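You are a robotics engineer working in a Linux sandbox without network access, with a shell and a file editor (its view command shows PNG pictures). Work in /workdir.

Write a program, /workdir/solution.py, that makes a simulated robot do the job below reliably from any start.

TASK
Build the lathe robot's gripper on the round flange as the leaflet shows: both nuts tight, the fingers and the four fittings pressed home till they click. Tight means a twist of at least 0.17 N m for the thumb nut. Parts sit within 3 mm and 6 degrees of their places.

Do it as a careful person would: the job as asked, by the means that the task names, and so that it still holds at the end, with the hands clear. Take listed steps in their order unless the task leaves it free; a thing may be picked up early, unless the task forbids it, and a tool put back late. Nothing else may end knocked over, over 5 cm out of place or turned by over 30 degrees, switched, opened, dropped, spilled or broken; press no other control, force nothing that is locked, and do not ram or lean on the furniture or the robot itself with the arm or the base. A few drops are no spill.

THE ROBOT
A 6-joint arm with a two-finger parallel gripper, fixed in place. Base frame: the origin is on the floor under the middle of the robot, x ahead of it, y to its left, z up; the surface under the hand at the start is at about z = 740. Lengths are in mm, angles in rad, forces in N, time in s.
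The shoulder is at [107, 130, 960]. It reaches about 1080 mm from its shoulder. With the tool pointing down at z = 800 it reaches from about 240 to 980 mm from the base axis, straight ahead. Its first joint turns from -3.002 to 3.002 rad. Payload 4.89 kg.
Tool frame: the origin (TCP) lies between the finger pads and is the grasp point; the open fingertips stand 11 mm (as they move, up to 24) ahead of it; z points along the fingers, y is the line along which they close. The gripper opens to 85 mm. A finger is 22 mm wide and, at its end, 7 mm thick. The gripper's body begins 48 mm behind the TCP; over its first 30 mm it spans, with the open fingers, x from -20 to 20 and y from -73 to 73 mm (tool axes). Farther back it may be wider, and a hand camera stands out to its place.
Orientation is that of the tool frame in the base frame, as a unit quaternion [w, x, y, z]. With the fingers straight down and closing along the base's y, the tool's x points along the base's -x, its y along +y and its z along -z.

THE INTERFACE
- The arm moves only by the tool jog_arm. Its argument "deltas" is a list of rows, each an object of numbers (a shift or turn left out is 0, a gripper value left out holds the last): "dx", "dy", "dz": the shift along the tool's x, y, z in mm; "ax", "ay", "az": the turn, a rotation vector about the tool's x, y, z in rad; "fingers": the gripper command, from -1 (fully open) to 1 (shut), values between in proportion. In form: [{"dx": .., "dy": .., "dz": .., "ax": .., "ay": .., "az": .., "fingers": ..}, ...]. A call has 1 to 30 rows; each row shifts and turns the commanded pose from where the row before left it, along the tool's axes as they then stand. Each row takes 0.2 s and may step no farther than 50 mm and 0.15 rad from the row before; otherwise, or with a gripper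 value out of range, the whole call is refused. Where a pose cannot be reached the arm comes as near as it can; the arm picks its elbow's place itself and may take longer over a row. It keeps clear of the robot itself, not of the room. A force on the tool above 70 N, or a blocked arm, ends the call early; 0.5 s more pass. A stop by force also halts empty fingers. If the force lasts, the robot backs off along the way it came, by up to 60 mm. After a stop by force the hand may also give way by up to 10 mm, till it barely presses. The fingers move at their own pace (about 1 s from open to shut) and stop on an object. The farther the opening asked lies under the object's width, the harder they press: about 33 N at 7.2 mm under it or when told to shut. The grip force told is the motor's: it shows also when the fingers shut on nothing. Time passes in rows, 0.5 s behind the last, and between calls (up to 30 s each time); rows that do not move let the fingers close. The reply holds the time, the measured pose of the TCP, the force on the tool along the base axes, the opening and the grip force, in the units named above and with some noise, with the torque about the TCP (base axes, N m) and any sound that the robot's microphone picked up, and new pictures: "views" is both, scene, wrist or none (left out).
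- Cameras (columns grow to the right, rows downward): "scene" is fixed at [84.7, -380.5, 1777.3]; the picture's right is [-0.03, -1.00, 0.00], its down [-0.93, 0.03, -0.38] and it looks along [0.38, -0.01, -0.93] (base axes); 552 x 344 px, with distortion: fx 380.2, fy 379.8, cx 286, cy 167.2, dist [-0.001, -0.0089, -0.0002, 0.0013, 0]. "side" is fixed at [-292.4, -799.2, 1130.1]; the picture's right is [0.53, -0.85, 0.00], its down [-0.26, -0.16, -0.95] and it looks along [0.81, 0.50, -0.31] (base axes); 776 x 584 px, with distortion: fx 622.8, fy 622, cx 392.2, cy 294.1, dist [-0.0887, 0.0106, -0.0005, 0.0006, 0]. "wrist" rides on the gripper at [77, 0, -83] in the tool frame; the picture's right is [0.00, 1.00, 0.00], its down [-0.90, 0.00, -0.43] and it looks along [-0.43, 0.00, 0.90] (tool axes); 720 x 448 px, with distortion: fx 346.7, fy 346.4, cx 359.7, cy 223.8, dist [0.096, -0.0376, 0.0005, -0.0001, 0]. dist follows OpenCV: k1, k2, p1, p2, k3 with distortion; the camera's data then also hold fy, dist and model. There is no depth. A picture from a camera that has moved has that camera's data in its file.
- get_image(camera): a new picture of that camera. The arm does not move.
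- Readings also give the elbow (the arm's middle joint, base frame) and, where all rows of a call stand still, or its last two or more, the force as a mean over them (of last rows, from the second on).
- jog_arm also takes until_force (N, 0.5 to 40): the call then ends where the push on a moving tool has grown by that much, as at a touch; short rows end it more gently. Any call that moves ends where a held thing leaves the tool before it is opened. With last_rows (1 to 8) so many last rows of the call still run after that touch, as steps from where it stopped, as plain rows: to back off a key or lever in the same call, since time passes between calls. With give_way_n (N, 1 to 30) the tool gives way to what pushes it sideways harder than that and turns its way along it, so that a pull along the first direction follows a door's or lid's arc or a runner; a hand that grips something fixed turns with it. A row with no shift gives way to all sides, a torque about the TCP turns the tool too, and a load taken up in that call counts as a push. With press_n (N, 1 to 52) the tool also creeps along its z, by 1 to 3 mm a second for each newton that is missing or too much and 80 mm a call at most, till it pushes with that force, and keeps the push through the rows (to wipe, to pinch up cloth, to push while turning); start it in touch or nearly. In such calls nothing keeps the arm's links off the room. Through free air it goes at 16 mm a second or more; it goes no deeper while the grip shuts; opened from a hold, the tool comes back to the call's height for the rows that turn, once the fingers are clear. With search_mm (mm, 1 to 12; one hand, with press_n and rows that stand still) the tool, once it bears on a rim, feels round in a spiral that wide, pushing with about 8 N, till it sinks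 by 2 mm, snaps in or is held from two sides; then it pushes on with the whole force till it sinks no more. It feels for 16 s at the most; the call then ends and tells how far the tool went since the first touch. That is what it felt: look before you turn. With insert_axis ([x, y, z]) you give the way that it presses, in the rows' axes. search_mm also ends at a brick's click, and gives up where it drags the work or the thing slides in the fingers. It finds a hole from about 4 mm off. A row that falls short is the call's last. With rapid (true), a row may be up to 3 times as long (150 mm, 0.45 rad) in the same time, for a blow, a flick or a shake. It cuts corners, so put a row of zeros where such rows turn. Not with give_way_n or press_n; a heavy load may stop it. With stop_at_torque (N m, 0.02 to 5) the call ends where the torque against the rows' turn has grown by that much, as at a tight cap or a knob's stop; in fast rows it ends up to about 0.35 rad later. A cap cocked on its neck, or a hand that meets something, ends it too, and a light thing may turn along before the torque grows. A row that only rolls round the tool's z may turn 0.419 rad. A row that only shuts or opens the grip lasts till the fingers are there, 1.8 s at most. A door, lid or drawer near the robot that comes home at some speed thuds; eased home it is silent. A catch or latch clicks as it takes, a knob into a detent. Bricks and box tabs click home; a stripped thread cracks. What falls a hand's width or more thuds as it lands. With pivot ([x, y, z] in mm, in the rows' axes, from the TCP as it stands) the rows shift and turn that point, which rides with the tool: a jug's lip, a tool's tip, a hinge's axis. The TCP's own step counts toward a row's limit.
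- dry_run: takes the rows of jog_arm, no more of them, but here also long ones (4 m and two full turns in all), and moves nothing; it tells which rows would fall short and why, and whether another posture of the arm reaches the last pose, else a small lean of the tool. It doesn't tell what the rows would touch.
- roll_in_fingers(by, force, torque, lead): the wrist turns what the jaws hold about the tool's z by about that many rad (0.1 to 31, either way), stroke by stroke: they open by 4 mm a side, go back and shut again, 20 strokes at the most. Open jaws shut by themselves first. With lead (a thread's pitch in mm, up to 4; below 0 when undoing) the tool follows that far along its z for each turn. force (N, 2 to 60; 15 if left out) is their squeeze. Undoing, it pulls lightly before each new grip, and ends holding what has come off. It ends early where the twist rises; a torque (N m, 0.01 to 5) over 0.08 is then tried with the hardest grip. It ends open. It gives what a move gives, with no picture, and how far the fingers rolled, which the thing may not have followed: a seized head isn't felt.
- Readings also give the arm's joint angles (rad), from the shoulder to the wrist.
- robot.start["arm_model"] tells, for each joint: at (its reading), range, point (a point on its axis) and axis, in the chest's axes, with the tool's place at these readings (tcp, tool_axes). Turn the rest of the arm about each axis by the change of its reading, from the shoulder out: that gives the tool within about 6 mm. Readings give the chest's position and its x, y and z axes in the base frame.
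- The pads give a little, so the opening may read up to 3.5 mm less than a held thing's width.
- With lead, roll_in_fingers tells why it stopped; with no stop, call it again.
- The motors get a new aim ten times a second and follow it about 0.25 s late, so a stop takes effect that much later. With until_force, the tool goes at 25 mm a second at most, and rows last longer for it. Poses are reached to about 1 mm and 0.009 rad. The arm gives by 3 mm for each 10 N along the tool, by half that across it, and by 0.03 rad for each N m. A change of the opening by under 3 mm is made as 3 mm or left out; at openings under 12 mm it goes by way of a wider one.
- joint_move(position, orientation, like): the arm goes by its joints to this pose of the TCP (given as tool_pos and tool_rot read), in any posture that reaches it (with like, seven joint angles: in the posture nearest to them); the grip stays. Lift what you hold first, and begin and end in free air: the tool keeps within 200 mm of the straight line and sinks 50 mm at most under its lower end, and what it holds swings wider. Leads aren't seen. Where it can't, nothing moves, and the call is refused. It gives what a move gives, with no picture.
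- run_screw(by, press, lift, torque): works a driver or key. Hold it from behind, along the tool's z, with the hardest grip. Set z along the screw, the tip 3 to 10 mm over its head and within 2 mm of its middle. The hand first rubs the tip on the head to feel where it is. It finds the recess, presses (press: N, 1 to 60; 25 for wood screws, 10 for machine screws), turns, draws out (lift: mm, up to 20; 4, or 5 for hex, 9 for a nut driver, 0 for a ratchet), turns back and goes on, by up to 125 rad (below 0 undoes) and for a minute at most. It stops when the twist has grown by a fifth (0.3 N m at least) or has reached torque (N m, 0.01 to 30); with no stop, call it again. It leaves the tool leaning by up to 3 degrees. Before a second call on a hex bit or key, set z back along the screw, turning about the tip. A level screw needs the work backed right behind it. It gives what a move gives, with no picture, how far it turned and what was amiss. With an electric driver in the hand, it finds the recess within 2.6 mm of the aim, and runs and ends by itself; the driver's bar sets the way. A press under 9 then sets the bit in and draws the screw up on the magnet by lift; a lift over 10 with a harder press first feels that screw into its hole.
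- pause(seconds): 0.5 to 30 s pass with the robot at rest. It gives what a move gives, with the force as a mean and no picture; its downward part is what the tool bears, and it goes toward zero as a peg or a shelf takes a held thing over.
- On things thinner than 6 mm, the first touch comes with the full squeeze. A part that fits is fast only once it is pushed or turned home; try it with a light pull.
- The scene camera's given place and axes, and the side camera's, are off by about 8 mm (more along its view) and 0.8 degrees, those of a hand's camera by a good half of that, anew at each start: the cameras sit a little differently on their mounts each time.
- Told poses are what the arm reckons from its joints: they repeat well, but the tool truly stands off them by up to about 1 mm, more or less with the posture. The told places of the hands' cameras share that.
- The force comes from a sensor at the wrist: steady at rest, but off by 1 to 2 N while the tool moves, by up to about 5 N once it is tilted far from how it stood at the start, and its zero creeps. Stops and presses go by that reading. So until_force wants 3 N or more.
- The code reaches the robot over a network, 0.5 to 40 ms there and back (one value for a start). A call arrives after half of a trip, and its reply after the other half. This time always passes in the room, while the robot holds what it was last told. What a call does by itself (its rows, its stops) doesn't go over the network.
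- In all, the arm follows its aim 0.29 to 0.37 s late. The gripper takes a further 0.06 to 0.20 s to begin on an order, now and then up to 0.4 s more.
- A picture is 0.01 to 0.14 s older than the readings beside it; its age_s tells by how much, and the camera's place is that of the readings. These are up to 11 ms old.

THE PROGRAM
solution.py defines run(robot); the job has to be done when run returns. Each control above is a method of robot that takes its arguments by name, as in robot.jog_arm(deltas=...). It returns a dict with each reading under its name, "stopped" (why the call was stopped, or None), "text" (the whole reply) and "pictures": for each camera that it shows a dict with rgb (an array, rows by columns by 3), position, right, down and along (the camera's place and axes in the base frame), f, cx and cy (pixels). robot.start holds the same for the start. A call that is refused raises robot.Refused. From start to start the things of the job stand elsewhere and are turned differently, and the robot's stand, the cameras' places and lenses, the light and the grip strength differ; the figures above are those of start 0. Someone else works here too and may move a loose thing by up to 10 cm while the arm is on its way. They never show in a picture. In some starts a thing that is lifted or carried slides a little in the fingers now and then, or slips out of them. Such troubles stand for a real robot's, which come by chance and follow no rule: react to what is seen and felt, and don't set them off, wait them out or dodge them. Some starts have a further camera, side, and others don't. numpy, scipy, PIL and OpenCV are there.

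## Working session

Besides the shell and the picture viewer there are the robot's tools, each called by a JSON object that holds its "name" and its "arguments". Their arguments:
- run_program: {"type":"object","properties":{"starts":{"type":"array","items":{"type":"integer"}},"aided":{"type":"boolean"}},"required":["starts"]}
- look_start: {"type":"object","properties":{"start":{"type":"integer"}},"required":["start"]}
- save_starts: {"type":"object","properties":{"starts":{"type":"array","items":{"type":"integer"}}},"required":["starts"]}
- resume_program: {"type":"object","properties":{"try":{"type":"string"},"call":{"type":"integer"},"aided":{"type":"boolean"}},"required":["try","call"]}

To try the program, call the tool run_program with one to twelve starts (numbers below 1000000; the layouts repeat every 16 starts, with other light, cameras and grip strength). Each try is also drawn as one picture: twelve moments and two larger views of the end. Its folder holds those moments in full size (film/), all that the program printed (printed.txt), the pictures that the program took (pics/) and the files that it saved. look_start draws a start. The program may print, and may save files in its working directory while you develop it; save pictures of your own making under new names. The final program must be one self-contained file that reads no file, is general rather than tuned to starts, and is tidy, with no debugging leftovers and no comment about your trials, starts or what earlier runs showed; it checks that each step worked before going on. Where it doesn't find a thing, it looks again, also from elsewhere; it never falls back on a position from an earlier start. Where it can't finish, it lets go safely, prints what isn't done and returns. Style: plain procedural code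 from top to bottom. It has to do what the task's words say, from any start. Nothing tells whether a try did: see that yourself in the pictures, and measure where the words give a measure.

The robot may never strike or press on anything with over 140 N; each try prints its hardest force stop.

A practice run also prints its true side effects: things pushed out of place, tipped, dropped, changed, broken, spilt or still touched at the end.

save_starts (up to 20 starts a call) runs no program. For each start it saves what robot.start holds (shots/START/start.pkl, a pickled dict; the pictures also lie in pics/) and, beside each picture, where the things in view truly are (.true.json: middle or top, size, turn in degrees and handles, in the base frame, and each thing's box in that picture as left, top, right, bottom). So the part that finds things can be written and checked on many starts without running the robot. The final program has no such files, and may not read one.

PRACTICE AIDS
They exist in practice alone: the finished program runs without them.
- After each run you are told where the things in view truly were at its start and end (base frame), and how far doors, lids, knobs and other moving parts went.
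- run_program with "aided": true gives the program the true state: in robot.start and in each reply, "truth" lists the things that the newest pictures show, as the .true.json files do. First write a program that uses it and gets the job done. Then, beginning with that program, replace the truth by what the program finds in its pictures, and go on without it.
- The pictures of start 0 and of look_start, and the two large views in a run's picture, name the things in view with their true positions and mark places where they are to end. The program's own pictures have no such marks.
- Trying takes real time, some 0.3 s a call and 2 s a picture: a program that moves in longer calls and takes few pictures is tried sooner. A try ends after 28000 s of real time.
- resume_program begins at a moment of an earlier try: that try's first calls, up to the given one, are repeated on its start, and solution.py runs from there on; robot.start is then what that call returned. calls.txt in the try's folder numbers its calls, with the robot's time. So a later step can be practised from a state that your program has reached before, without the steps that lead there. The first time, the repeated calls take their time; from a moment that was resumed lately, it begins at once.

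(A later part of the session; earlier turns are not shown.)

```bash
cd /workdir; cat src/h_build.py
```

```text
# ---------------------------------------------------------------- putting in place

# The steps in the leaflet's order: the part, its seat on the flange (x, y, z, turn), and how far above it the way in begins.
STEPS = [(kind, (x, y, -12.5, 0), 12.5) for kind, (x, y) in PORTS.items()] + [
    ('spring', (0, 0, 0, 0), 6), ('housing', (0, 0, 0, 0), 76), ('piston', (0, 0, 14, 0), 16), ('jaw guide', (0, 0, 30, 0), 46),
    ('wedge', (0, 0, 36, 0), 18), ('jaw', (21, 0, 36, 0), 18), ('jaw', (-21, 0, 36, np.pi), 18), ('cover', (0, 0, 54, 0), 24),
    ('nut', (52, 0, 62, 0), 14), ('nut', (-52, 0, 62, 0), 14), ('finger', (23.4, 0, 63, 0), 15), ('finger', (-23.4, 0, 63, np.pi), 15),
    ('pad', (17.6, 0, 83, 0), 28), ('pad', (-17.6, 0, 83, np.pi), 28)]
DROP = {'wedge': 9.5}  # the fingers do not fit into the guide, so the wedge slides the last of its way
DOWN = {'wedge': 11, 'nut': 8, 'finger': 5}  # how high over its seat a part may stop and yet be in; 2.5 for the others
SUNK = {'piston': 12, 'wedge': 15, 'jaw': 16.5, **dict.fromkeys(PORTS, 12.6)}  # how much of a seated part is out of sight
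CARRIERS = {'finger': ('jaw', 27), 'pad': ('finger', 15)}  # what a part goes on where that has play, and how much of it is hidden
CLICKING = (*PORTS, 'finger')
TWIST = 0.25  # N m


def built():
    return [t for t in S['things'] if t.get('built')]


def foot_over(seat):
    return (tool_pose() @ S['held']['pose'])[2, 3] - seat[2, 3]


def press(force, **options):
    jog([S['aim']] * 10, press_n=force, insert_axis=list(map(float, -S['aim'][2, :3])), **options)


def upper_part(kind, height):
    """A part's shape without the edges under this height."""
    return dict(SHAPES[kind], edges=SHAPES[kind]['edges'][SHAPES[kind]['edges'][:, 2] >= height])


def drift(model, view, pose):
    """How far a thing on the table stands off its pose, as the view shows it."""
    x, found = fit(model, [view], lambda x: [inv(frame([*x, 0]) @ pose) @ view['cam']], np.zeros(2), (6, 4, 3, 2, 2), 3.0)
    log('  # drift', x, found)  #DEV
    return frame([*x, 0]) if found > 0.3 and norm(x) < 3.5 else np.eye(4)


def line_up(seat, depth):
    """Hold the part over its seat and look at both. Returns the seat as seen from there, or None if the grip is no good."""
    held = S['held']
    kind = held['kind']
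    travel(raised(seat @ inv(held['pose']), depth + 25))
    view = photo()
    if not follow_held(view) or grip_room(raised(seat, DROP.get(kind, 0)), dict(held['grip'], tool=inv(held['pose'])), obstacles()) < -1.5:
        return None
    view['clear'][outline(view, kind, view['tool'] @ held['pose'], 3)] = 0
    if kind in CARRIERS:
        carrier = min([t for t in built() if t['kind'] == CARRIERS[kind][0]], key=lambda t: norm(t['pose'][:2, 3] - seat[:2, 3]))
        return drift(upper_part(*CARRIERS[kind]), view, carrier['pose']) @ seat
    for thing in built():
        view['clear'][outline(view, thing['kind'], thing['pose'], 3)] = 0
    return drift(SHAPES['flange'], view, S['flange']) @ seat


def lower(kind, seat, depth, width):
    """Lower the held part into its seat, feeling round where it catches. Returns whether it went in."""
    T, down = seat @ inv(S['held']['pose']), DOWN.get(kind, 2.5)
    settle(raised(T, depth + 3), until_force=6)
    for again in (False, True):
        if again:
            move(raised(T, foot_over(seat) + 1), until_force=15)
        move(raised(T, DROP.get(kind, -1.5)), until_force=6)
        log('foot', foot_over(seat), (inv(seat) @ tool_pose() @ S['held']['pose'])[:2, 3])  #DEV
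        if kind == 'nut':
            press(10)
            move(tool_pose())
        if foot_over(seat) > down:
            press(10, search_mm=width)
            log('searched', foot_over(seat), (inv(seat) @ tool_pose() @ S['held']['pose'])[:2, 3])  #DEV
        if foot_over(seat) < down + (3.5 if kind == 'nut' else 1.2):
            return True
    return False


def click_home(clicks):
    """Press the held part till it clicks; where nothing is heard, a light pull tells whether it is fast."""
    for force in (28, 40):
        press(force)
        if S['clicks'] > clicks:
            return True
    move(tool_pose())
    fast = move(raised(S['aim'], 6), until_force=4)
    log('NO CLICK; fast', fast)  #DEV
    if fast:
        press(28)
    return bool(fast)


def roll(angle, **options):
    S['held'] = None
    reply = heard(S['robot'].roll_in_fingers(by=angle, force=15, lead=float(np.sign(angle)), **options))
    S['aim'], S['opening'] = tool_pose(), reply['grip_width']
    return reply['stopped'] or ''


def tighten(seat, grip):
    """Run a nut down its stud till it takes the twist. Returns whether it did."""
    T = raised(seat @ grip['tool'], min(foot_over(seat), 6) if S['held'] else 0)
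    if norm(swing(T[:3, 2], S['aim'][:3, 2])) > 0.03 or tool_pose()[2, 3] - T[2, 3] > 3:
        S['held'] = None
        open_to(grip['opening'])
        settle(T)
    return any('rose to the torque' in roll(31, torque=TWIST) for _ in range(6))


def put(kind, seat, depth):
    """Bring the held part home and let go of it. Returns whether it is fast; one that does not go in is put back."""
    held = S['held']
    for width in (3, 4, 6):
        seen, clicks = line_up(seat, depth), S['clicks']
        if seen is None:
            break
        if lower(kind, seen, depth, width) and (kind not in CLICKING or click_home(clicks)):
            tight = kind != 'nut' or tighten(seen, held['grip'])
            let_go(held['grip'])
            return tight
        log('RETRY', kind)  #DEV
        move(raised(tool_pose(), max(5, depth + 10 - foot_over(seat))))
    log('PUT BACK', kind)  #DEV
    set_down(held['source'])
    return False


def part_over(kind, seat):
    """The pose of the part that is seen in or over a seat, or None. A second view is taken unless it is plainly home."""
    model, views = upper_part(kind, SUNK.get(kind, 0)), [photo()]
    for second in (False, True):
        if second:
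            views.append(look_at(apply(seat, [0, 0, model['top']]), yaw_of(S['flange']) + np.pi / 2, 60, 170))
        results = []
        for start, bonus in ((seat, 0.12), (search(model, views, [raised(seat, h) for h in range(80)], 1, 1)[0], 0)):
            x, found = fit(model, views, lambda x: [inv(frame(x) @ start) @ v['cam'] for v in views], np.zeros(3), (4, 3, 2, 2), 20.0)
            results.append((found + bonus, frame(x) @ start))
        found, pose = max(results, key=lambda r: r[0])
        show('done', kind, views, pose, found, (pose - seat)[2, 3].round(1))  #DEV
        if found > 0.44 and (second or (pose - seat)[2, 3] < 3):
            return pose
    return None


def trace(kind, spot, seat):
    """Find a part that has left the hand near a spot. Returns its pose if it has come to stand in or over the seat."""
    stray = norm((spot - S['flange'][:3, 3])[:2]) < 180 and look_on_work(kind)
    if not stray:
        look_round(kind, np.r_[spot[:2], S['table']])
    elif seat is not None:
        off = apply(inv(seat), middle_of(stray)) - UP * SHAPES[kind]['top'] / 2
        flips = [np.eye(3), turn([np.pi, 0, 0])][:1 + (kind in EITHER_WAY_UP)]
        twist = min(norm(turn_of((inv(seat @ t) @ stray['pose'])[:3, :3] @ flip)) for t in turns(kind) for flip in flips)
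        if norm(off[:2]) < 3 and twist < (0.4 if kind == 'spring' else 0.1 if PARTS[kind][2] else 0.2):
            forget(stray)
            return raised(seat, off[2])
    return None


def build_in(kind, seat, depth):
    """One step of the leaflet: fetch a part, bring it home, and see that it is there."""
    S['overview'] = overview()
    grip, pose = None, None
    for _ in range(10):
        try:
            if pose is not None:
                log('TAKE AGAIN', kind)  #DEV
                take_out(dict(kind=kind, pose=pose), grip)
            if not S['held']:
                fetch(kind, seat)
            grip = S['held']['grip']
            seat = best_seating(kind, seat, grip)[1]
            pose, fastened = None, put(kind, seat, depth)
            if fastened:
                pose = seat if kind in CLICKING else part_over(kind, seat)
            if pose is None and missing(kind):
                pose = trace(kind, seat[:3, 3], seat)
        except Slipped:
            held, spot = S['held'], (tool_pose() @ S['held']['pose'])[:3, 3]
            log('SLIPPED', held['kind'], apply(inv(S['flange']), spot), (inv(S['flange']) @ held['source'])[:3, 3])  #DEV
            let_go(held['grip'])
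            pose, fastened = trace(held['kind'], spot, seat if grip and held['kind'] == kind else None), False
            log_things()  #DEV
        if pose is not None and (pose - seat)[2, 3] < 3.5 and (fastened or kind not in (*CLICKING, 'nut')):
            S['things'].append(dict(kind=kind, pose=seat, fixed=True, built=True, grip=grip))
            return
    raise Trouble('the %s is not in its place' % kind)


def return_to(thing, grip):
    """Bring the open fingers round a part on the flange. Returns whether they got there."""
    open_to(grip['opening'])
    travel(backed(thing['pose'] @ grip['tool'], grip['reach'] + 20))
    return slide_in(thing['pose'] @ grip['tool'], grip)


def take_out(thing, grip):
    """Take a part again that is not home in its seat; a nut is undone first."""
    if return_to(thing, grip):
        for _ in range(6 if thing['kind'] == 'nut' else 0):
            stopped = roll(-31)
            thing['pose'] = tool_pose() @ inv(grip['tool'])
            if stopped or S['reply']['grip_force'] > 5:
                break
        grasp(thing, grip)


def try_nut(nut):
    """Tightening the second nut may have eased the first."""
    if not (return_to(nut, nut['grip']) and tighten(nut['pose'], nut['grip'])):
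        raise Trouble('a nut did not become tight')
    let_go(nut['grip'])


def stand_clear():
    """Put down what is in the hand, where it came from, and take the hand away from the work."""
    try:
        if S['held']:
            set_down(S['held']['source'])
    except Slipped:
        S['held'] = None
    if 'spots' in S:
        look_over(0, 0, elevation=65, distance=400)


def run(robot):
    chest = np.array(robot.start['chest position'], float)
    S.update({'robot': robot, 'reply': robot.start, 'table': 740.0, 'correction': np.eye(4), 'held': None, 'things': [], 'clicks': 0,
              'off centre': [], 'regrips': {}, 'opening': robot.start['grip_width'], 'shoulder': chest + robot.start['arm_model']['point'][0]})
    S['aim'] = tool_pose()
    S['mount'] = inv(S['aim']) @ make_view(robot.start['pictures']['wrist'])['told']
    try:
        get_bearings()
        for kind, place, depth in STEPS:
            log('STEP', kind)  #DEV
            build_in(kind, S['flange'] @ upright(*place), depth)
            if [t['kind'] for t in built()[-2:]] == ['nut', 'nut']:
                try_nut(built()[-2])
        print('The gripper is built.')
    except (Trouble, robot.Refused) as trouble:
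        log('TROUBLE', trouble)  #DEV
        print('Not done: %s. Still to fit: %s.' % (trouble, ', '.join(step[0] for step in STEPS[len(built()):])))
    except Exception:  #DEV
        import traceback; log(traceback.format_exc()); print('CRASH')  #DEV
    try:
        stand_clear()
    except (Trouble, robot.Refused) as trouble:
        print('The hand could not be taken clear: %s.' % trouble)
    finish_log()  #DEV
```

```bash
cd /workdir; cat src/g_pick.py
```

```text
# ---------------------------------------------------------------- choosing a grip

# How a standing part is taken for its seat: the grip's middle along its x, the fingertips' height over its foot, its width there.
GRIPS = {'orange fitting': (0, 27, 14), 'brass nozzle': (0, 30, 12), 'red valve': (0, 24, 16), 'blue valve': (0, 24, 16),
         'spring': (0, 3, 21.5), 'housing': (0, 10, 56), 'piston': (0, 19, 10), 'jaw guide': (0, 6, 56), 'wedge': (0, 9, 24),
         'jaw': (2.3, 21, 16), 'cover': (0, 1.8, 56), 'nut': (0, 21, 22), 'finger': (0, 8, 28), 'pad': (-3.5, 10, 26)}
HOOKS = {'housing': (0, 8), 'jaw guide': (0, 6), 'cover': (24, 4.5)}  # a hole to drag a plate by: its x, and how deep to go


def turns(kind):
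    """The turns about its own axis that leave a part looking the same."""
    count = PARTS[kind][2] or 24
    return [upright(0, 0, 0, yaw) for yaw in np.arange(count) * 2 * np.pi / count]


def make_grip(kind, tool, width):
    """A grip: the tool's pose in the part's frame, the part's width, the opening to come with, and how far the fingers reach over it."""
    local = apply(inv(tool), SHAPES[kind]['cloud'])
    reach = fingertip(width) - local[abs(local[:, 0]) < 16, 2].min(initial=fingertip(width))
    return dict(tool=tool, width=width, opening=width + 9 if width else 0, reach=reach)


def grip_room(pose, grip, points):
    """The room that the hand has at a part in this pose and on its way there; none where the arm does not reach."""
    T = pose @ grip['tool']
    if not (reachable(T) and reachable(backed(T, grip['reach'] + 5))) or lowest(T, grip['width']) < -3:
        return -99
    return min(room(backed(T, d), grip['opening'], points) for d in np.linspace(0, grip['reach'] + 25, 3))


def strain(T):
    """How awkward a pose is for the wrist."""
    away = outward(T[:3, 3])
    return abs(posture(T)[1]) / 3 + 4 * max(0, -T[:2, 2] @ [np.cos(away), np.sin(away)])


def best_seating(kind, seat, grip):
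    """Of the turns in which a part may sit, the one that suits the hand best: the room that it leaves, and the part's pose."""
    points = obstacles()
    poses = [seat @ t for t in turns(kind)]
    rooms = [grip_room(raised(pose, DROP.get(kind, 0)), grip, points) for pose in poses]
    return max(zip(rooms, poses), key=lambda r: min(r[0], 8) - 3 * strain(r[1] @ grip['tool']))


def plan_pick(thing, seat):
    """The grip from above with which a part can go straight to its seat, or None."""
    kind, points = thing['kind'], obstacles(thing)
    x, height, width = GRIPS[kind]
    plans = []
    for heading in (0, np.pi) if PARTS[kind][2] else np.arange(24) * np.pi / 12:
        grip = make_grip(kind, frame([x, 0, height + fingertip(width)], pointing_down(heading)), width)
        gap = grip_room(thing['pose'], grip, points)
        if gap > 2 and (not PARTS[kind][2] or best_seating(kind, seat, grip)[0] > 0):
            plans.append((min(gap, 12) - 3 * strain(thing['pose'] @ grip['tool']), grip))
    return max(plans, key=lambda p: p[0])[1] if plans else None


def sections(kind, axes, step):
    """Lines through a part along the y of these axes: their x and z, where they enter and leave, and if a face is square to them."""
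    grid = np.dstack(np.meshgrid(*[np.arange(-40, 41) * step] * 2))
    points, (low, high) = grid @ axes[:, ::2].T + UP * SHAPES[kind]['top'] / 2, np.full((2, 81, 81), np.nan)
    for normals, offsets in SHAPES[kind]['hulls']:
        rate = normals @ axes[:, 1] + 1e-9
        t = (offsets - points @ normals.T) / rate
        enter, leave = t[..., rate < 0].max(-1), t[..., rate > 0].min(-1)
        low, high = np.fmin(low, np.where(enter < leave, enter, np.nan)), np.fmax(high, np.where(enter < leave, leave, np.nan))
    square = np.minimum(*(np.hypot(*np.gradient(side, step)) for side in (low, high))) < 0.27
    return [a[low < high] for a in (grid, low, high, square)]


def pinches(kind):
    """All grips along a part's axes that hold it firmly: the tool's pose in its frame, the width, and how unsure the hold is."""
    step, middle, found = 2 if kind in PLATES else 1, UP * SHAPES[kind]['top'] / 2, []
    weight = mass_centre(kind) - middle
    for axes in [np.roll(np.eye(3), k, 0) for k in range(3 if PARTS[kind][2] else 2)]:
        grid, low, high, square = sections(kind, axes, step)
        for tilt in [turn([0, angle, 0]) for angle in np.radians(np.arange(0, 360, 10))]:
            xz = grid @ tilt[::2, ::2]
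            tips = np.array([(x, xz[abs(xz[:, 0] - x) < 11, 1].min(initial=99) + depth)
                             for x in np.arange(-7, 8) * 3 * step for depth in range(4, 27, 2)])
            beside, behind = abs(xz[:, 0] - tips[:, :1]), tips[:, 1:] - xz[:, 1]
            near = (beside < 12.5) & (behind > -1.5)
            y0, y1 = np.where(near, low, 99).min(1), np.where(near, high, -99).max(1)
            touch = (beside < 10) & (behind > 1) & square & (low < y0[:, None] + 1) & (high > y1[:, None] - 1)
            for i in np.flatnonzero((touch.sum(1) * step ** 2 > 10) & (y1 - y0 < 70)):
                width, lever = y1[i] - y0[i], norm(xz[touch[i]].mean(0) - (weight @ axes @ tilt)[::2])
                tool = frame(middle, axes @ tilt) @ frame([tips[i, 0], y0[i] + width / 2, tips[i, 1] - fingertip(width)])
                doubt = 4 / step / np.sqrt(touch[i].sum()) + lever / 30
                found += [(tool @ upright(0, 0, 0, yaw), width, doubt) for yaw in (0, np.pi)]
    return [np.array(column) for column in zip(*found)]


def grip_costs(ways, plane, least):
    """How poor each grip is while the part lies over this plane: endless where the hand has less than the least gap to it."""
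    down = plane[:3] @ ways['tools'][:, :3, :3]
    hand = (ways['boxes'] * np.stack([down, abs(down)], 1)[:, :, None]).sum((1, 3)).max(1)
    gap = -hand - ways['tools'][:, :3, 3] @ plane[:3] - plane[3]
    return np.where((gap > least) & (down[:, 2] > 0.49), 2 - 2 * down[:, 2] + np.maximum(3 - gap, 0) / 4, np.inf)


def regrips(kind):
    """The ways to turn a part over: its grips, and for each of its faces how many moves it takes to stand it up from there,
    what it costs to set it down there with each grip, and the best grips for the next move."""
    if kind not in S['regrips']:
        ways = S['regrips'][kind] = dict(zip(('tools', 'widths', 'doubts'), pinches(kind)), faces=resting_faces(kind))
        ways['boxes'] = np.array([hand_boxes(width) for width in ways['widths']])
        picks, puts = (np.array([grip_costs(ways, face, least) for face in ways['faces']]) for least in (1.3, -3))
        level = ways['faces'][:, 2]
        moves = np.where((level < -0.999) | ((level > 0.999) & (kind in EITHER_WAY_UP)), 0, np.inf)
        onward = {}
        for count in (1, 2, 3):
            costs = picks + puts[moves < count].min(0) + ways['doubts']
            for face in np.flatnonzero(np.isinf(moves) & (costs.min(1) < np.inf)):
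                moves[face], onward[face] = count, [i for i in costs[face].argsort()[:6] if costs[face, i] < np.inf]
        ways.update(moves=moves, puts=puts, onward=onward)
    return S['regrips'][kind]


def free_spots(thing):
    """A few places on the table that are well within reach and have room all round; the best come first."""
    spots, points = S['spots'], obstacles(thing)
    spots = spots[abs(norm((spots - S['shoulder'])[:, :2], axis=1) - 600) < 190]
    merit = np.minimum(KDTree(points[:, :2]).query(spots[:, :2])[0], 130) - 0.06 * norm(spots - middle_of(thing), axis=1)
    chosen = []
    for spot in spots[np.argsort(-merit)]:
        if len(chosen) < 4 and all(norm(spot - other) > 70 for other in chosen):
            chosen.append(spot)
    return chosen


def plan_place(kind, plane, onward, grip, spots, points):
    """A free place to set a part down on this plane, turned so that the hand can do so and can take it with an onward grip; or None."""
    ways, end = regrips(kind), resting(kind, plane)
    nexts = [make_grip(kind, ways['tools'][i], ways['widths'][i]) for i in onward]
    for spot in spots:
        goals = [upright(*spot, yaw) @ end for yaw in np.arange(24) * np.pi / 12]
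        for goal in sorted(goals, key=lambda g: sum(strain(g @ each['tool']) for each in [grip] + nexts[:1])):
            if grip_room(goal, grip, points) > 10 and part_room(kind, goal, points) > 25:
                if not nexts or any(grip_room(goal, each, points) > 10 for each in nexts):
                    return goal
    return None


def plan_shift(thing):
    """A grip and a new place for a part: standing if that can be done in one go, else as near to standing as it gets.
    At worst it is set down as it leans now, and left to settle."""
    kind, points, spots = thing['kind'], obstacles(thing), free_spots(thing)
    ways, options = regrips(kind), []
    for spin in turns(kind)[:1 if PARTS[kind][2] else 12]:
        pose = thing['pose'] @ spin
        down = -pose[2, :3]
        planes = np.vstack([ways['faces'], np.r_[down, -(SHAPES[kind]['cloud'] @ down).max()]])
        puts = np.vstack([ways['puts'] + 10 * ways['moves'][:, None], grip_costs(ways, planes[-1], -3) + 50])
        costs = grip_costs(ways, np.r_[down, S['table'] - pose[2, 3]], 1.3) + ways['doubts'] + puts
        options += [(costs[face, i], face, planes[face], i, spin) for i, face in enumerate(costs.argmin(0)) if costs[face, i] < np.inf]
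    tries = {}
    for _, face, plane, i, spin in sorted(options, key=lambda o: o[0]):
        pose = thing['pose'] @ spin
        if tries.get(face, 0) < 30 and reachable(pose @ ways['tools'][i]):
            grip = make_grip(kind, ways['tools'][i], ways['widths'][i])
            if grip_room(pose, grip, points) > 2 and room(pose @ grip['tool'], grip['width'] + 1.5, cloud_of(kind, pose)) > 0:
                goal, tries[face] = plan_place(kind, plane, ways['onward'].get(face, []), grip, spots, points), tries.get(face, 0) + 1
                if goal is not None:
                    ways['doubts'] += 0.3 * (abs(ways['tools'] - grip['tool']) < [0.3, 0.3, 0.3, 8]).all((1, 2))
                    return dict(grip, tool=spin @ grip['tool']), goal @ inv(spin)
    return None


def plan_drag(thing):
    """For a plate that cannot be gripped: a hold with a corner of the shut fingertips in its hole, and a shift to free table."""
    kind, pose, points, plans = thing['kind'], thing['pose'], obstacles(thing), []
    x, depth = HOOKS[kind]
    hooks = [pose @ frame([side * x, 0, SHAPES[kind]['top'] - depth], pointing_down(heading))
             @ frame([-depth / np.tan(2 * tilt), 0, 0], turn([0, tilt, 0])) @ frame([11 * np.sign(tilt), 0, -fingertip(0)])
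             for tilt in np.radians((-22, 22, -28, 28, -34, 34, -42, 42)) for heading in np.arange(4) * np.pi / 2 for side in (-1, 1)]
    for T in [T for T in hooks if reachable(raised(T, 30)) and reachable(T) and room(T, 0, points) > 8][:3]:
        least = min(part_room(kind, pose, points) - 1, 20)
        for heading in np.arange(24) * np.pi / 12:
            for length in (30, 60, 90, 120):
                shift = frame([length * np.cos(heading), length * np.sin(heading), 0])
                gap, end = part_room(kind, shift @ pose, points), (shift @ pose)[:3, 3]
                if gap < least or not reachable(shift @ T) or room(shift @ T, 0, points) < 8 or inside_table(end) < 80:
                    break
                plans.append((min(gap, 40) - max(0, norm((end - S['shoulder'])[:2]) - 860) - 10 * strain(T) - length / 20,
                              make_grip(kind, inv(pose) @ T, 0), shift))
    return max(plans, key=lambda p: p[0])[1:] if plans else None


# ---------------------------------------------------------------- picking up and setting down

def reach_for(thing, grip, views):
    """Look at a part once more from just over it, then slide the fingers in. Returns the part, or None if it is not as it was."""
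    kind = thing['kind']
    open_to(grip['opening'])
    travel(drawn_in(backed(thing['pose'] @ grip['tool'], grip['reach'] + 25)))
    view = photo()
    pose, found = fit_on_table(SHAPES[kind], [view], thing['pose'], (5, 3, 2, 2))
    show('last', kind, [view], pose, found, exposed(view, thing))  #DEV
    if found < 0.45 and (thing.get('stray') or exposed(view, thing) < 0.6):
        pose, found = thing['pose'], 1.0
    review(views + [view], None if found > 0.6 else thing)
    thing = nearest(kind, middle_of(thing), 5)
    if thing and found > max(0.35, fit_on_table(SHAPES[kind], [view], thing['pose'], (3, 2))[1] - 0.06):
        thing['pose'] = pose
        if slide_in(pose @ grip['tool'], grip):
            return thing
    log('NOT AS IT WAS', kind)  #DEV
    return None


def slide_in(T, grip):
    """Bring the fingers to their place at a part. Returns whether they got there without meeting anything."""
    settle(backed(T, grip['reach'] + 4))
    if move(T, until_force=7):
        move(drawn_in(backed(T, grip['reach'] + 25)))
        return False
    settle(T)
    return True


def draw_out(held):
    """A part that lies partly under the flange's rim is drawn out before it is lifted."""
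    points = apply(inv(S['flange']), cloud_of(held['kind'], held['source']))
    inmost = points[norm(points[:, :2], axis=1).argmin()]
    under = FLANGE_RADIUS + 3 - norm(inmost[:2])
    if under > 0 and inmost[2] < -10:
        way = frame(S['flange'][:3, :2] @ inmost[:2] * under / norm(inmost[:2]))
        log('DRAW OUT', under)  #DEV
        move(raised(way @ S['aim'], 1.5), until_force=10)
        held['source'] = way @ held['source']


def grasp(thing, grip):
    """Shut the fingers, lift and look. Returns whether the part sits well in the hand; if not, it is left where it was."""
    open_to(0)
    S['opening'] = S['reply']['grip_width']
    if abs(S['opening'] - grip['width']) > 4:
        log('BAD WIDTH', S['opening'])  #DEV
        let_go(grip)
        return False
    forget(thing)
    miss = inv(tool_pose()) @ thing['pose'] @ grip['tool']
    squared = frame([miss[0, 3], np.median(S['off centre'] or [0]), miss[2, 3]], turn([0, turn_of(miss[:3, :3])[1], 0]))
    held = S['held'] = dict(kind=thing['kind'], pose=squared @ inv(grip['tool']), grip=grip, source=thing['pose'])
    draw_out(held)
    move(drawn_in(raised(S['aim'], 30)))
    if not follow_held(photo()) or norm(apply(held['pose'] @ grip['tool'], [0, 0, 15]) - [0, 0, 15]) > 6:
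        log('PUT BACK')  #DEV
        set_down(held['source'])
    return S['held'] is not None


def let_go(grip):
    S['held'] = None
    if norm(S['reply']['wrist_force']) > 4:
        move(tool_pose())
    open_to(grip['opening'])
    move(drawn_in(backed(S['aim'], grip['reach'] + 20)))


def follow_held(view):
    """Bring the held part's pose up to date: it may have slid down or swung between the pads. Returns whether it was seen."""
    held, tool, pads = S['held'], view['tool'], frame([0, 0, fingertip(S['opening']) - 6])
    model = SHAPES[held['kind']]

    def slid(pose, x):
        return frame(-x[0] * UP) @ tool @ pads @ nudge([0, x[1], 0, 0, x[2], 0]) @ inv(tool @ pads) @ pose

    def refit(start, stiffness):
        x, found = fit(model, [view], lambda x: [inv(slid(start, x)) @ view['cam']], np.zeros(3), (4, 3, 2, 2), [3, 3, stiffness])
        pose = inv(tool) @ slid(start, x)
        change = inv(pads) @ pose @ inv(held['pose']) @ pads
        drop = (tool[:3, :3] @ change[:3, 3]) @ -UP
        size = max(drop / 2.5, -drop / 6, norm(turn_of(change[:3, :3])) / 0.07)
        length = seen_edges(model, view, inv(tool @ pose) @ view['cam'])[3].sum()
        return (found - CHANCE) * length * np.interp(size, [0.5, 1.8], [1.55, 1]), found, size, pose

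    before, drops, results = tool @ held['pose'], np.arange(-6, held['grip']['reach'], 2), []
    for arcs, stiffness, least in (([0], 1e6, 0), (range(-24, 25, 3), 3, 0.42)):
        starts = [before] + search(model, [view], [slid(before, (drop, 0, arc)) for drop in drops for arc in arcs], 0, 1)[:4]
        results += [r for r in (refit(start, stiffness) for start in starts) if r[1] >= least]
        _, found, size, pose = max(results, key=lambda r: r[0])
        if found > 0.45:
            break
    change = inv(pads) @ pose @ inv(held['pose']) @ pads  #DEV
    show('hand', held['kind'], [view], tool @ pose, found, change[:3, 3].round(1), round(np.degrees(turn_of(change[:3, :3])[1]), 1))  #DEV
    if found > 0.5:
        S['off centre'].append((pose @ held['grip']['tool'])[1, 3])
    if found > 0.33 and size > 1:
        held['pose'] = pose
    held['pose'] = frame([0, np.median(S['off centre'] or [0]) - (held['pose'] @ held['grip']['tool'])[1, 3], 0]) @ held['pose']
    return found > 0.33


def set_down(goal):
    """Stand the held part on the table, by touch."""
    held = S['held']
    travel(drawn_in(raised(goal @ inv(held['pose']), 25)))
    follow_held(photo())
    T = goal @ inv(held['pose'])
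    T = raised(T, max(-1.5, 1 - lowest(T, held['grip']['width'])))
    if not settle(raised(T, 7), until_force=4):
        jog([raised(T, h) for h in np.linspace(6, 0, 7)], until_force=3)
    log('set down at', (inv(goal) @ tool_pose() @ held['pose'])[:3, 3], np.degrees(turn_of((inv(goal) @ tool_pose() @ held['pose'])[:3, :3])))  #DEV
    let_go(held['grip'])
    S['things'].append(dict(kind=held['kind'], pose=goal, mark=1.0))


def shift(thing, views):
    """Move a part to where it is easier to take, standing it up if it lies. Returns whether there was a way to try."""
    plan = plan_shift(thing)
    if plan:
        grip, goal = plan
        log('SHIFT', thing['kind'], grip['width'], (inv(S['flange']) @ goal)[:3, 3], goal[2, 2], np.degrees(np.arccos(-0.9999 * np.array([(p @ grip['tool'])[2, 2] for p in (thing['pose'], goal)]))))  #DEV
        thing = reach_for(thing, grip, views)
        if thing and grasp(thing, grip):
            set_down(goal)
        return True
    plan = thing['kind'] in PLATES and plan_drag(thing)
    if plan:
        grip, way = plan
        log('DRAG', thing['kind'], way[:3, 3])  #DEV
        thing = reach_for(thing, grip, views)
        if thing:
            move(way @ S['aim'], until_force=25)
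            thing['pose'] = tool_pose() @ inv(grip['tool'])
            move(raised(tool_pose(), 30))
    return bool(plan)


def clear_round(thing):
    """Move the nearest loose neighbour of a part out of the way. Returns whether there was one to move."""
    spot = middle_of(thing)
    for other in sorted(loose(), key=lambda t: norm(middle_of(t) - spot)):
        if other is not thing and norm(middle_of(other) - spot) < 140 and plan_shift(other):
            views = inspect(other)
            other = nearest(other['kind'], middle_of(other), 30)
            return other is None or shift(other, views)
    return False


def fetch(kind, seat):
    """Get a part of this kind into the hand, held so that it can go to its seat."""
    for _ in range(12):
        thing, views = locate(kind, seat[:3, 3])
        grip = standing(thing) and plan_pick(thing, seat)
        if grip:
            thing = reach_for(thing, grip, views)
            if thing and grasp(thing, grip):
                return
        elif not shift(thing, views) and not clear_round(thing):
            break
    raise Trouble('the %s could not be picked up' % kind)
```

```bash
cd /workdir; cat src/f_find.py; cat src/b_parts.py
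```

```text
# ---------------------------------------------------------------- getting to know the table

# Places that the hand camera is aimed at, in the flange's frame: for its calibration (with heading, elevation and distance),
# and to see the whole table.
ROUND_FLANGE = ((-130, 0, 0, 65, 250), (130, 0, 0, 65, 250), (0, 0, 0, 45, 240), (0, 0, 1.6, 65, 240),
                (0, -30, 1.6, 90, 240), (0, -30, -1.6, 90, 240), (0, 0, -1.6, 65, 240))
OVER_TABLE = ((0, -100), (-350, -90), (-400, 160), (-150, 150), (150, 150), (400, 160), (370, -90))


def find_flange():
    """The flange's rough pose and a view of it from above. While no camera shows it, the arm swings aside."""
    start, pictures, shoulder = S['aim'], S['reply']['pictures'], frame(S['shoulder'])
    for angle in (0, 0.5, -0.5, 1.0, -1.0):
        if angle:
            move(shoulder @ upright(0, 0, 0, angle) @ inv(shoulder) @ start)
            pictures = {name: S['robot'].get_image(camera=name)['pictures'][name] for name in pictures}
        for picture in pictures.values():
            flange = spot_flange(make_view(picture))
            if flange is not None:
                move(drawn_in(looking(flange[:3, 3], yaw_of(flange) + np.pi / 2, 90, 345)))
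                view = photo()
                flange = spot_flange(view)
                if flange is not None:
                    return flange, view
    raise Trouble('the flange was not found')


def get_bearings():
    """Calibrate the hand camera on the flange, then find the leaflet and the parts."""
    flange, view = find_flange()
    views = [view]
    for x, y, heading, elevation, distance in ROUND_FLANGE:
        move(drawn_in(looking(apply(flange, [x, y, 0]), yaw_of(flange) + np.pi / 2 + heading, elevation, distance)))
        views.append(photo())
    S['flange'], S['correction'], found = calibrate(views, flange)
    log('calibrated', S['flange'][:3, 3], S['correction'][:3, 3], found)  #DEV
    if found < 0.4:
        raise Trouble('the flange could not be measured')
    S['table'] = S['flange'][2, 3] - FLANGE_HEIGHT
    views = [make_view(v['picture'], v['width']) for v in views]
    steel = apply(S['flange'], circle(60, 0))
    S['white'] = np.median(np.vstack([chroma(sample(v['rgb'], project(v, v['cam'], steel)[None]))[0] for v in views]), 0)
    note_fixtures(views)
    open_to(0)
    wide = [look_over(x, y) for x, y in OVER_TABLE]
    note_fixtures(views + wide)
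    note_table(views + wide)
    take_stock(views[:1] + wide)
    log_things()  #DEV


def note_fixtures(views):
    poses = dict(flange=S['flange'], leaflet=find_leaflet(views))
    S['things'] = [dict(kind=kind, pose=pose, fixed=True) for kind, pose in poses.items() if pose is not None]


def look_over(x, y, heading=0.0, elevation=80, distance=340):
    return look_at(apply(S['flange'], [x, y, -FLANGE_HEIGHT]), yaw_of(S['flange']) + np.pi / 2 + heading, elevation, distance)


def overview():
    """Two pictures of the work from above, to tell later what has fallen on it."""
    return [dict(look_over(x, 55, 0, 80, 330), aim=S['aim']) for x in (-60, 60)]


def standing(thing):
    return thing['pose'][2, 2] > 0.99 and not thing.get('stray')


def measure(kind, spot, least=0.42, views=()):
    """Look at a spot from three sides for a part in any pose. If it fits well enough it is noted as a stray, and returned."""
    views = [*views] + [look_at(spot, outward(spot) + heading, 68, 290 if kind in PLATES else 200) for heading in (-1.9, 0, 1.9)]
    pose, found = any_pose(kind, views, spot)
    show('any', kind, views, pose, found, pose[2, 2])  #DEV
    thing = dict(kind=kind, pose=pose, mark=found, stray=True, fresh=True)
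    if found < least + 0.06 * (kind in PLATES) or any(norm(middle_of(t) - middle_of(thing)) < 6 for t in loose()):
        return None
    S['things'].append(thing)
    return thing


def look_on_work(kind):
    """Compare the work with how it looked before this step. Returns the part of this kind that has fallen on it, or None."""
    views = []
    for before in S['overview']:
        travel(before['aim'])
        views.append(photo())
    for spot in changed_spots(kind, S['overview'], views):
        log('work', kind, [v['n'] for v in S['overview'] + views])  #DEV
        thing = measure(kind, spot, views=views)
        if thing:
            return thing
    return None


def look_at_patches(kind, view, checked):
    """Look closely at the patches in a missing part's colour that no part lying flat explains."""
    for _, middle, area in list(patches(view, PARTS[kind][1])):
        spot = ground(view, middle, S['table'] + 15)[0]
        if missing(kind) and area > (1000 if kind in PLATES else 150) and all(norm(spot - other) > 30 for other in checked):
            checked.append(spot)
            measure(kind, spot)


def look_round(kind, spot):
    """Look over the surroundings of a spot, from more sides while a part of this kind is missing."""
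    views = []
    for heading in (0, 1.6, -1.6):
        if missing(kind):
            views.append(look_at(spot, outward(spot) + heading, 80, 290))
            review(views)
    if missing(kind):
        look_at_patches(kind, views[0], [])


def inspect(thing):
    """Look closely at where a thing was last seen, and from more sides if it is not plainly there. Returns the views."""
    spot = middle_of(thing)
    if thing.get('stray'):
        if not thing.pop('fresh', False):
            forget(thing)
            measure(thing['kind'], spot)
        return []
    views = [look_at(spot, outward(spot), 62, 190)]
    review(views, thing)
    seen = nearest(None, spot, 30)
    if not seen:
        look_round(thing['kind'], spot)
    elif seen['mark'] < 0.55 or seen['kind'] != thing['kind'] or not standing(seen):
        views.append(look_at(spot, outward(spot) + 1.4, 78, 200))
        review(views, seen)
        seen = nearest(None, spot, 30)
        if seen and seen['mark'] < 0.46 and not seen.get('stray'):
            forget(seen)
            if not any(measure(kind, middle_of(seen), seen['mark'] + 0.13) for kind in PARTS
                       if missing(kind) and PARTS[kind][1] == PARTS[seen['kind']][1]):
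                S['things'].append(seen)
    return views


def locate(kind, near):
    """A part of this kind that has just been seen from close by, and those views. A missing part is searched for first."""
    stands = [(x, y, *way) for way in ((1.2, 85, 300), (-1.2, 60, 300), (0, 55, 260), (3.1, 88, 260)) for x, y in OVER_TABLE]
    checked, work_seen = [], False
    for _ in range(60):
        suspects = [t for t in loose() if PARTS[t['kind']][1] == PARTS[kind][1] and t['mark'] < (0.55 if len(stands) > 14 else 2)
                    and all(norm(middle_of(t) - spot) > 30 for spot in checked)]
        if not missing(kind):
            thing = nearest(kind, near)
            views = inspect(thing)
            thing = nearest(kind, middle_of(thing), 30)
            if thing:
                views and show('first', kind, views, thing['pose'], thing['mark'], ranks())  #DEV
                return thing, views
            log('GONE', kind)  #DEV
        elif suspects:
            checked.append(middle_of(suspects[0]))
            inspect(suspects[0])
        elif not work_seen:
            work_seen = True
            look_on_work(kind)
        elif stands:
            view = look_over(*stands.pop(0))
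            review([view])
            look_at_patches(kind, view, checked)
        else:
            break
    raise Trouble('the %s was not found' % kind)


# ---------------------------------------------------------------- the parts, the fixtures and the hand

def pad_shape():
    lips = [prism([(-4.6, 0), (-4.6, 13), (-9.3, 13)], 0, 31.3), prism([(-4.6, 0), (-9.3, -13), (-4.6, -13)], 0, 31.3)]
    return shape([block(-4.6, 9, 26, 0, 31.3)] + lips, [circle(6.8, 31.3, 1.9)])


def valve_shape():
    return shape([rod(7.6, 0, 12), rod(13.6, 12, 22), rod(16, 22, 38.8)])


PORTS = {'orange fitting': (32, 52), 'brass nozzle': (-32, 52), 'red valve': (32, -52), 'blue valve': (-32, -52)}
RACK_HOLES = (-67.5, -22.5, 22.5, 67.5)
SHAPES = {
    'orange fitting': shape([rod(7.6, 0, 12), rod(14, 12, 49.2), rod(13.8, 49.2, 56.5)]),
    'brass nozzle': shape([rod(7.6, 0, 12), rod(16, 12, 27.5), rod(12, 27.5, 59), rod(12, 59, 77, top=4)]),
    'red valve': valve_shape(),
    'blue valve': valve_shape(),
    'spring': shape([rod(21.1, 0, 12.7)], [circle(16.7, 12.7)]),
    'housing': plate(30, [circle(36.6, 29.6)]),
    'piston': shape([rod(35.6, 0, 9.5), rod(10, 9.5, 35)]),
    'jaw guide': plate(24, [oblong(-33.8, 33.8, 25, 23.6)]),
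    'wedge': shape([(oblong(-12, 12, 24, 0), oblong(-8.5, 8.5, 24, 15.7))], [circle(11, 15.7)]),
    'jaw': shape([(oblong(-7.7, 12.3, 24, 0), oblong(-12, 12.3, 24, 17)), block(-4.6, 9.3, 16, 17, 41.5)]),
    'cover': plate(8, [oblong(13.3, 34.7, 17.7, 7.6), oblong(-34.7, -13.3, 17.7, 7.6)]),
    'nut': shape([rod(13.6, 0, 19.5), rod(22, 19.5, 32.1)], [circle(6.6, 33)]),
    'finger': shape([block(-12, 12, 28, 0, 20), block(4.2, 12, 28, 20, 47.6), rod(5.8, 20, 41.2, -3.7)]),
    'pad': pad_shape(),
    'flange': shape([block(-94, 94, 100, -36, -28), rod(156, -15, 0, n=48), rod(14, 0, 6), rod(6, 0, 76, -52), rod(6, 0, 76, 52)],
                    [circle(24, 0, x, y, n=32) for x, y in PORTS.values()], step=1.6),
    'rack': shape([block(-98, 98, 16, 0, 3), block(-84.5, 84.5, 30, 0, 17.2)], [circle(9, 17.2, x) for x in RACK_HOLES], step=2),
    'leaflet': shape([(oblong(-216, 216, 260, 0) + [0, 130, 0], oblong(-216, 216, 6, 255) + [0, 155, 0])], step=4),
}

# Each part's number, colour, and in how many turns it looks the same (0: it is round).
PARTS = {
    'housing': (1, 'grey', 2), 'jaw guide': (1, 'blue', 2), 'cover': (1, 'grey', 2),
    'orange fitting': (1, 'orange', 0), 'brass nozzle': (1, 'brass', 0), 'red valve': (1, 'red', 0), 'blue valve': (1, 'blue', 0),
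    'spring': (1, 'grey', 0), 'piston': (1, 'grey', 0), 'wedge': (1, 'brass', 2), 'jaw': (2, 'grey', 1),
    'nut': (2, 'brass', 0), 'finger': (2, 'grey', 1), 'pad': (2, 'green', 1),
}
PLATES = ('housing', 'jaw guide', 'cover')
EITHER_WAY_UP = ('spring', 'housing', 'cover', 'pad')
COLOURS = {'table': (-0.33, 0.03), 'grey': (0, 0), 'brass': (0.28, -1.1), 'green': (-0.93, -0.77), 'blue': (-0.6, 0.66),
           'red': (1.17, 0.03), 'wood': (0.28, -0.42), 'orange': (0.6, -0.87)}

FLANGE_HEIGHT, FLANGE_RADIUS = 36.0, 78.0
RINGS = shape([], [circle(24, 0, x, y, n=32) for x, y in PORTS.values()])


def mass_centre(kind):
    solids = [np.vstack(solid) for solid in SHAPES[kind]['solids']]
    return np.average([s.mean(0) for s in solids], 0, [ConvexHull(s).volume for s in solids])


def resting_faces(kind):
    """The planes on which a part can come to rest, as rows of outward normal and offset; its foot comes first."""
    centre, planes = mass_centre(kind), ConvexHull(np.vstack(sum(SHAPES[kind]['solids'], ()))).equations
    planes = planes[np.unique(planes.round(2) + 0.0, axis=0, return_index=True)[1]]
    heights = -planes[:, :3] @ centre - planes[:, 3]
    under = centre + planes[:, :3] * heights[:, None]
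    tallest = 70 if kind in ('housing', 'jaw guide') else 2 * heights.min() + 5
    steady = ((under @ planes[:, :3].T + planes[:, 3]).max(1) < 0.15) & (heights < tallest)
    planes = planes[steady | (planes[:, 2] < -0.999)]
    return planes[planes[:, 2].argsort()]


def resting(kind, plane):
    """The part tipped onto one of its faces, with its middle over the origin."""
    rotation = turn(swing(plane[:3], -UP))
    return frame([*-rotation[:2, 2] * SHAPES[kind]['top'] / 2, -plane[3]], rotation)


def fallen_rests(kind):
    """The ways of lying on the table that look different from each other and from standing."""
    rests, looks = [], []
    for plane in resting_faces(kind):
        x, y, z = plane[:3]
        look = [(0, 0), (x, y), (abs(x), abs(y))][PARTS[kind][2]] + (z,)
        if kind in EITHER_WAY_UP:
            look = look[0], abs(look[1]), abs(z)
        if all(norm(np.subtract(look, other)) > 0.08 for other in looks):
            looks.append(look)
            rests.append(resting(kind, plane))
    return rests[1:]


FALLEN = {kind: fallen_rests(kind) for kind in PARTS}


def fingertip(width):
    return np.interp(width, [0, 12, 21, 30, 42, 55, 68, 85], [24.1, 24.0, 23.6, 23.2, 21.7, 19.5, 16.5, 10.6])


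def finger_boxes(width):
    """One finger at this opening as boxes in the tool's frame: half its width in x, then its spans in y and z."""
    y, z = width / 2, fingertip(width)
    return [(11, y, y + 7.5, z - 38, z), (8, y, y + 13, z - 38, z - 5), (20, y, y + 15, -70, z - 38),
            (14, y, y + 32, -70, z - 44), (14, y, y / 2 + 51, -70, z - 58)]


def hand_boxes(width):
    """The hand at this opening, with its camera and plug, as boxes in the tool's frame: their middles and half sizes."""
    spans = [(-x, x, *sorted((side * y0, side * y1)), z0, z1) for x, y0, y1, z0, z1 in finger_boxes(width) for side in (-1, 1)]
    spans += [(-20, 20, -66 - width / 12, 66 + width / 12, -110, -48), (-38, 38, -40, 40, -150, -68),
              (0, 105, -17, 17, -135, -73), (-64, 0, -20, 20, -130, -78)]
    spans = np.array(spans, float)
    return (spans[:, 1::2] + spans[:, ::2]) / 2, (spans[:, 1::2] - spans[:, ::2]) / 2
```

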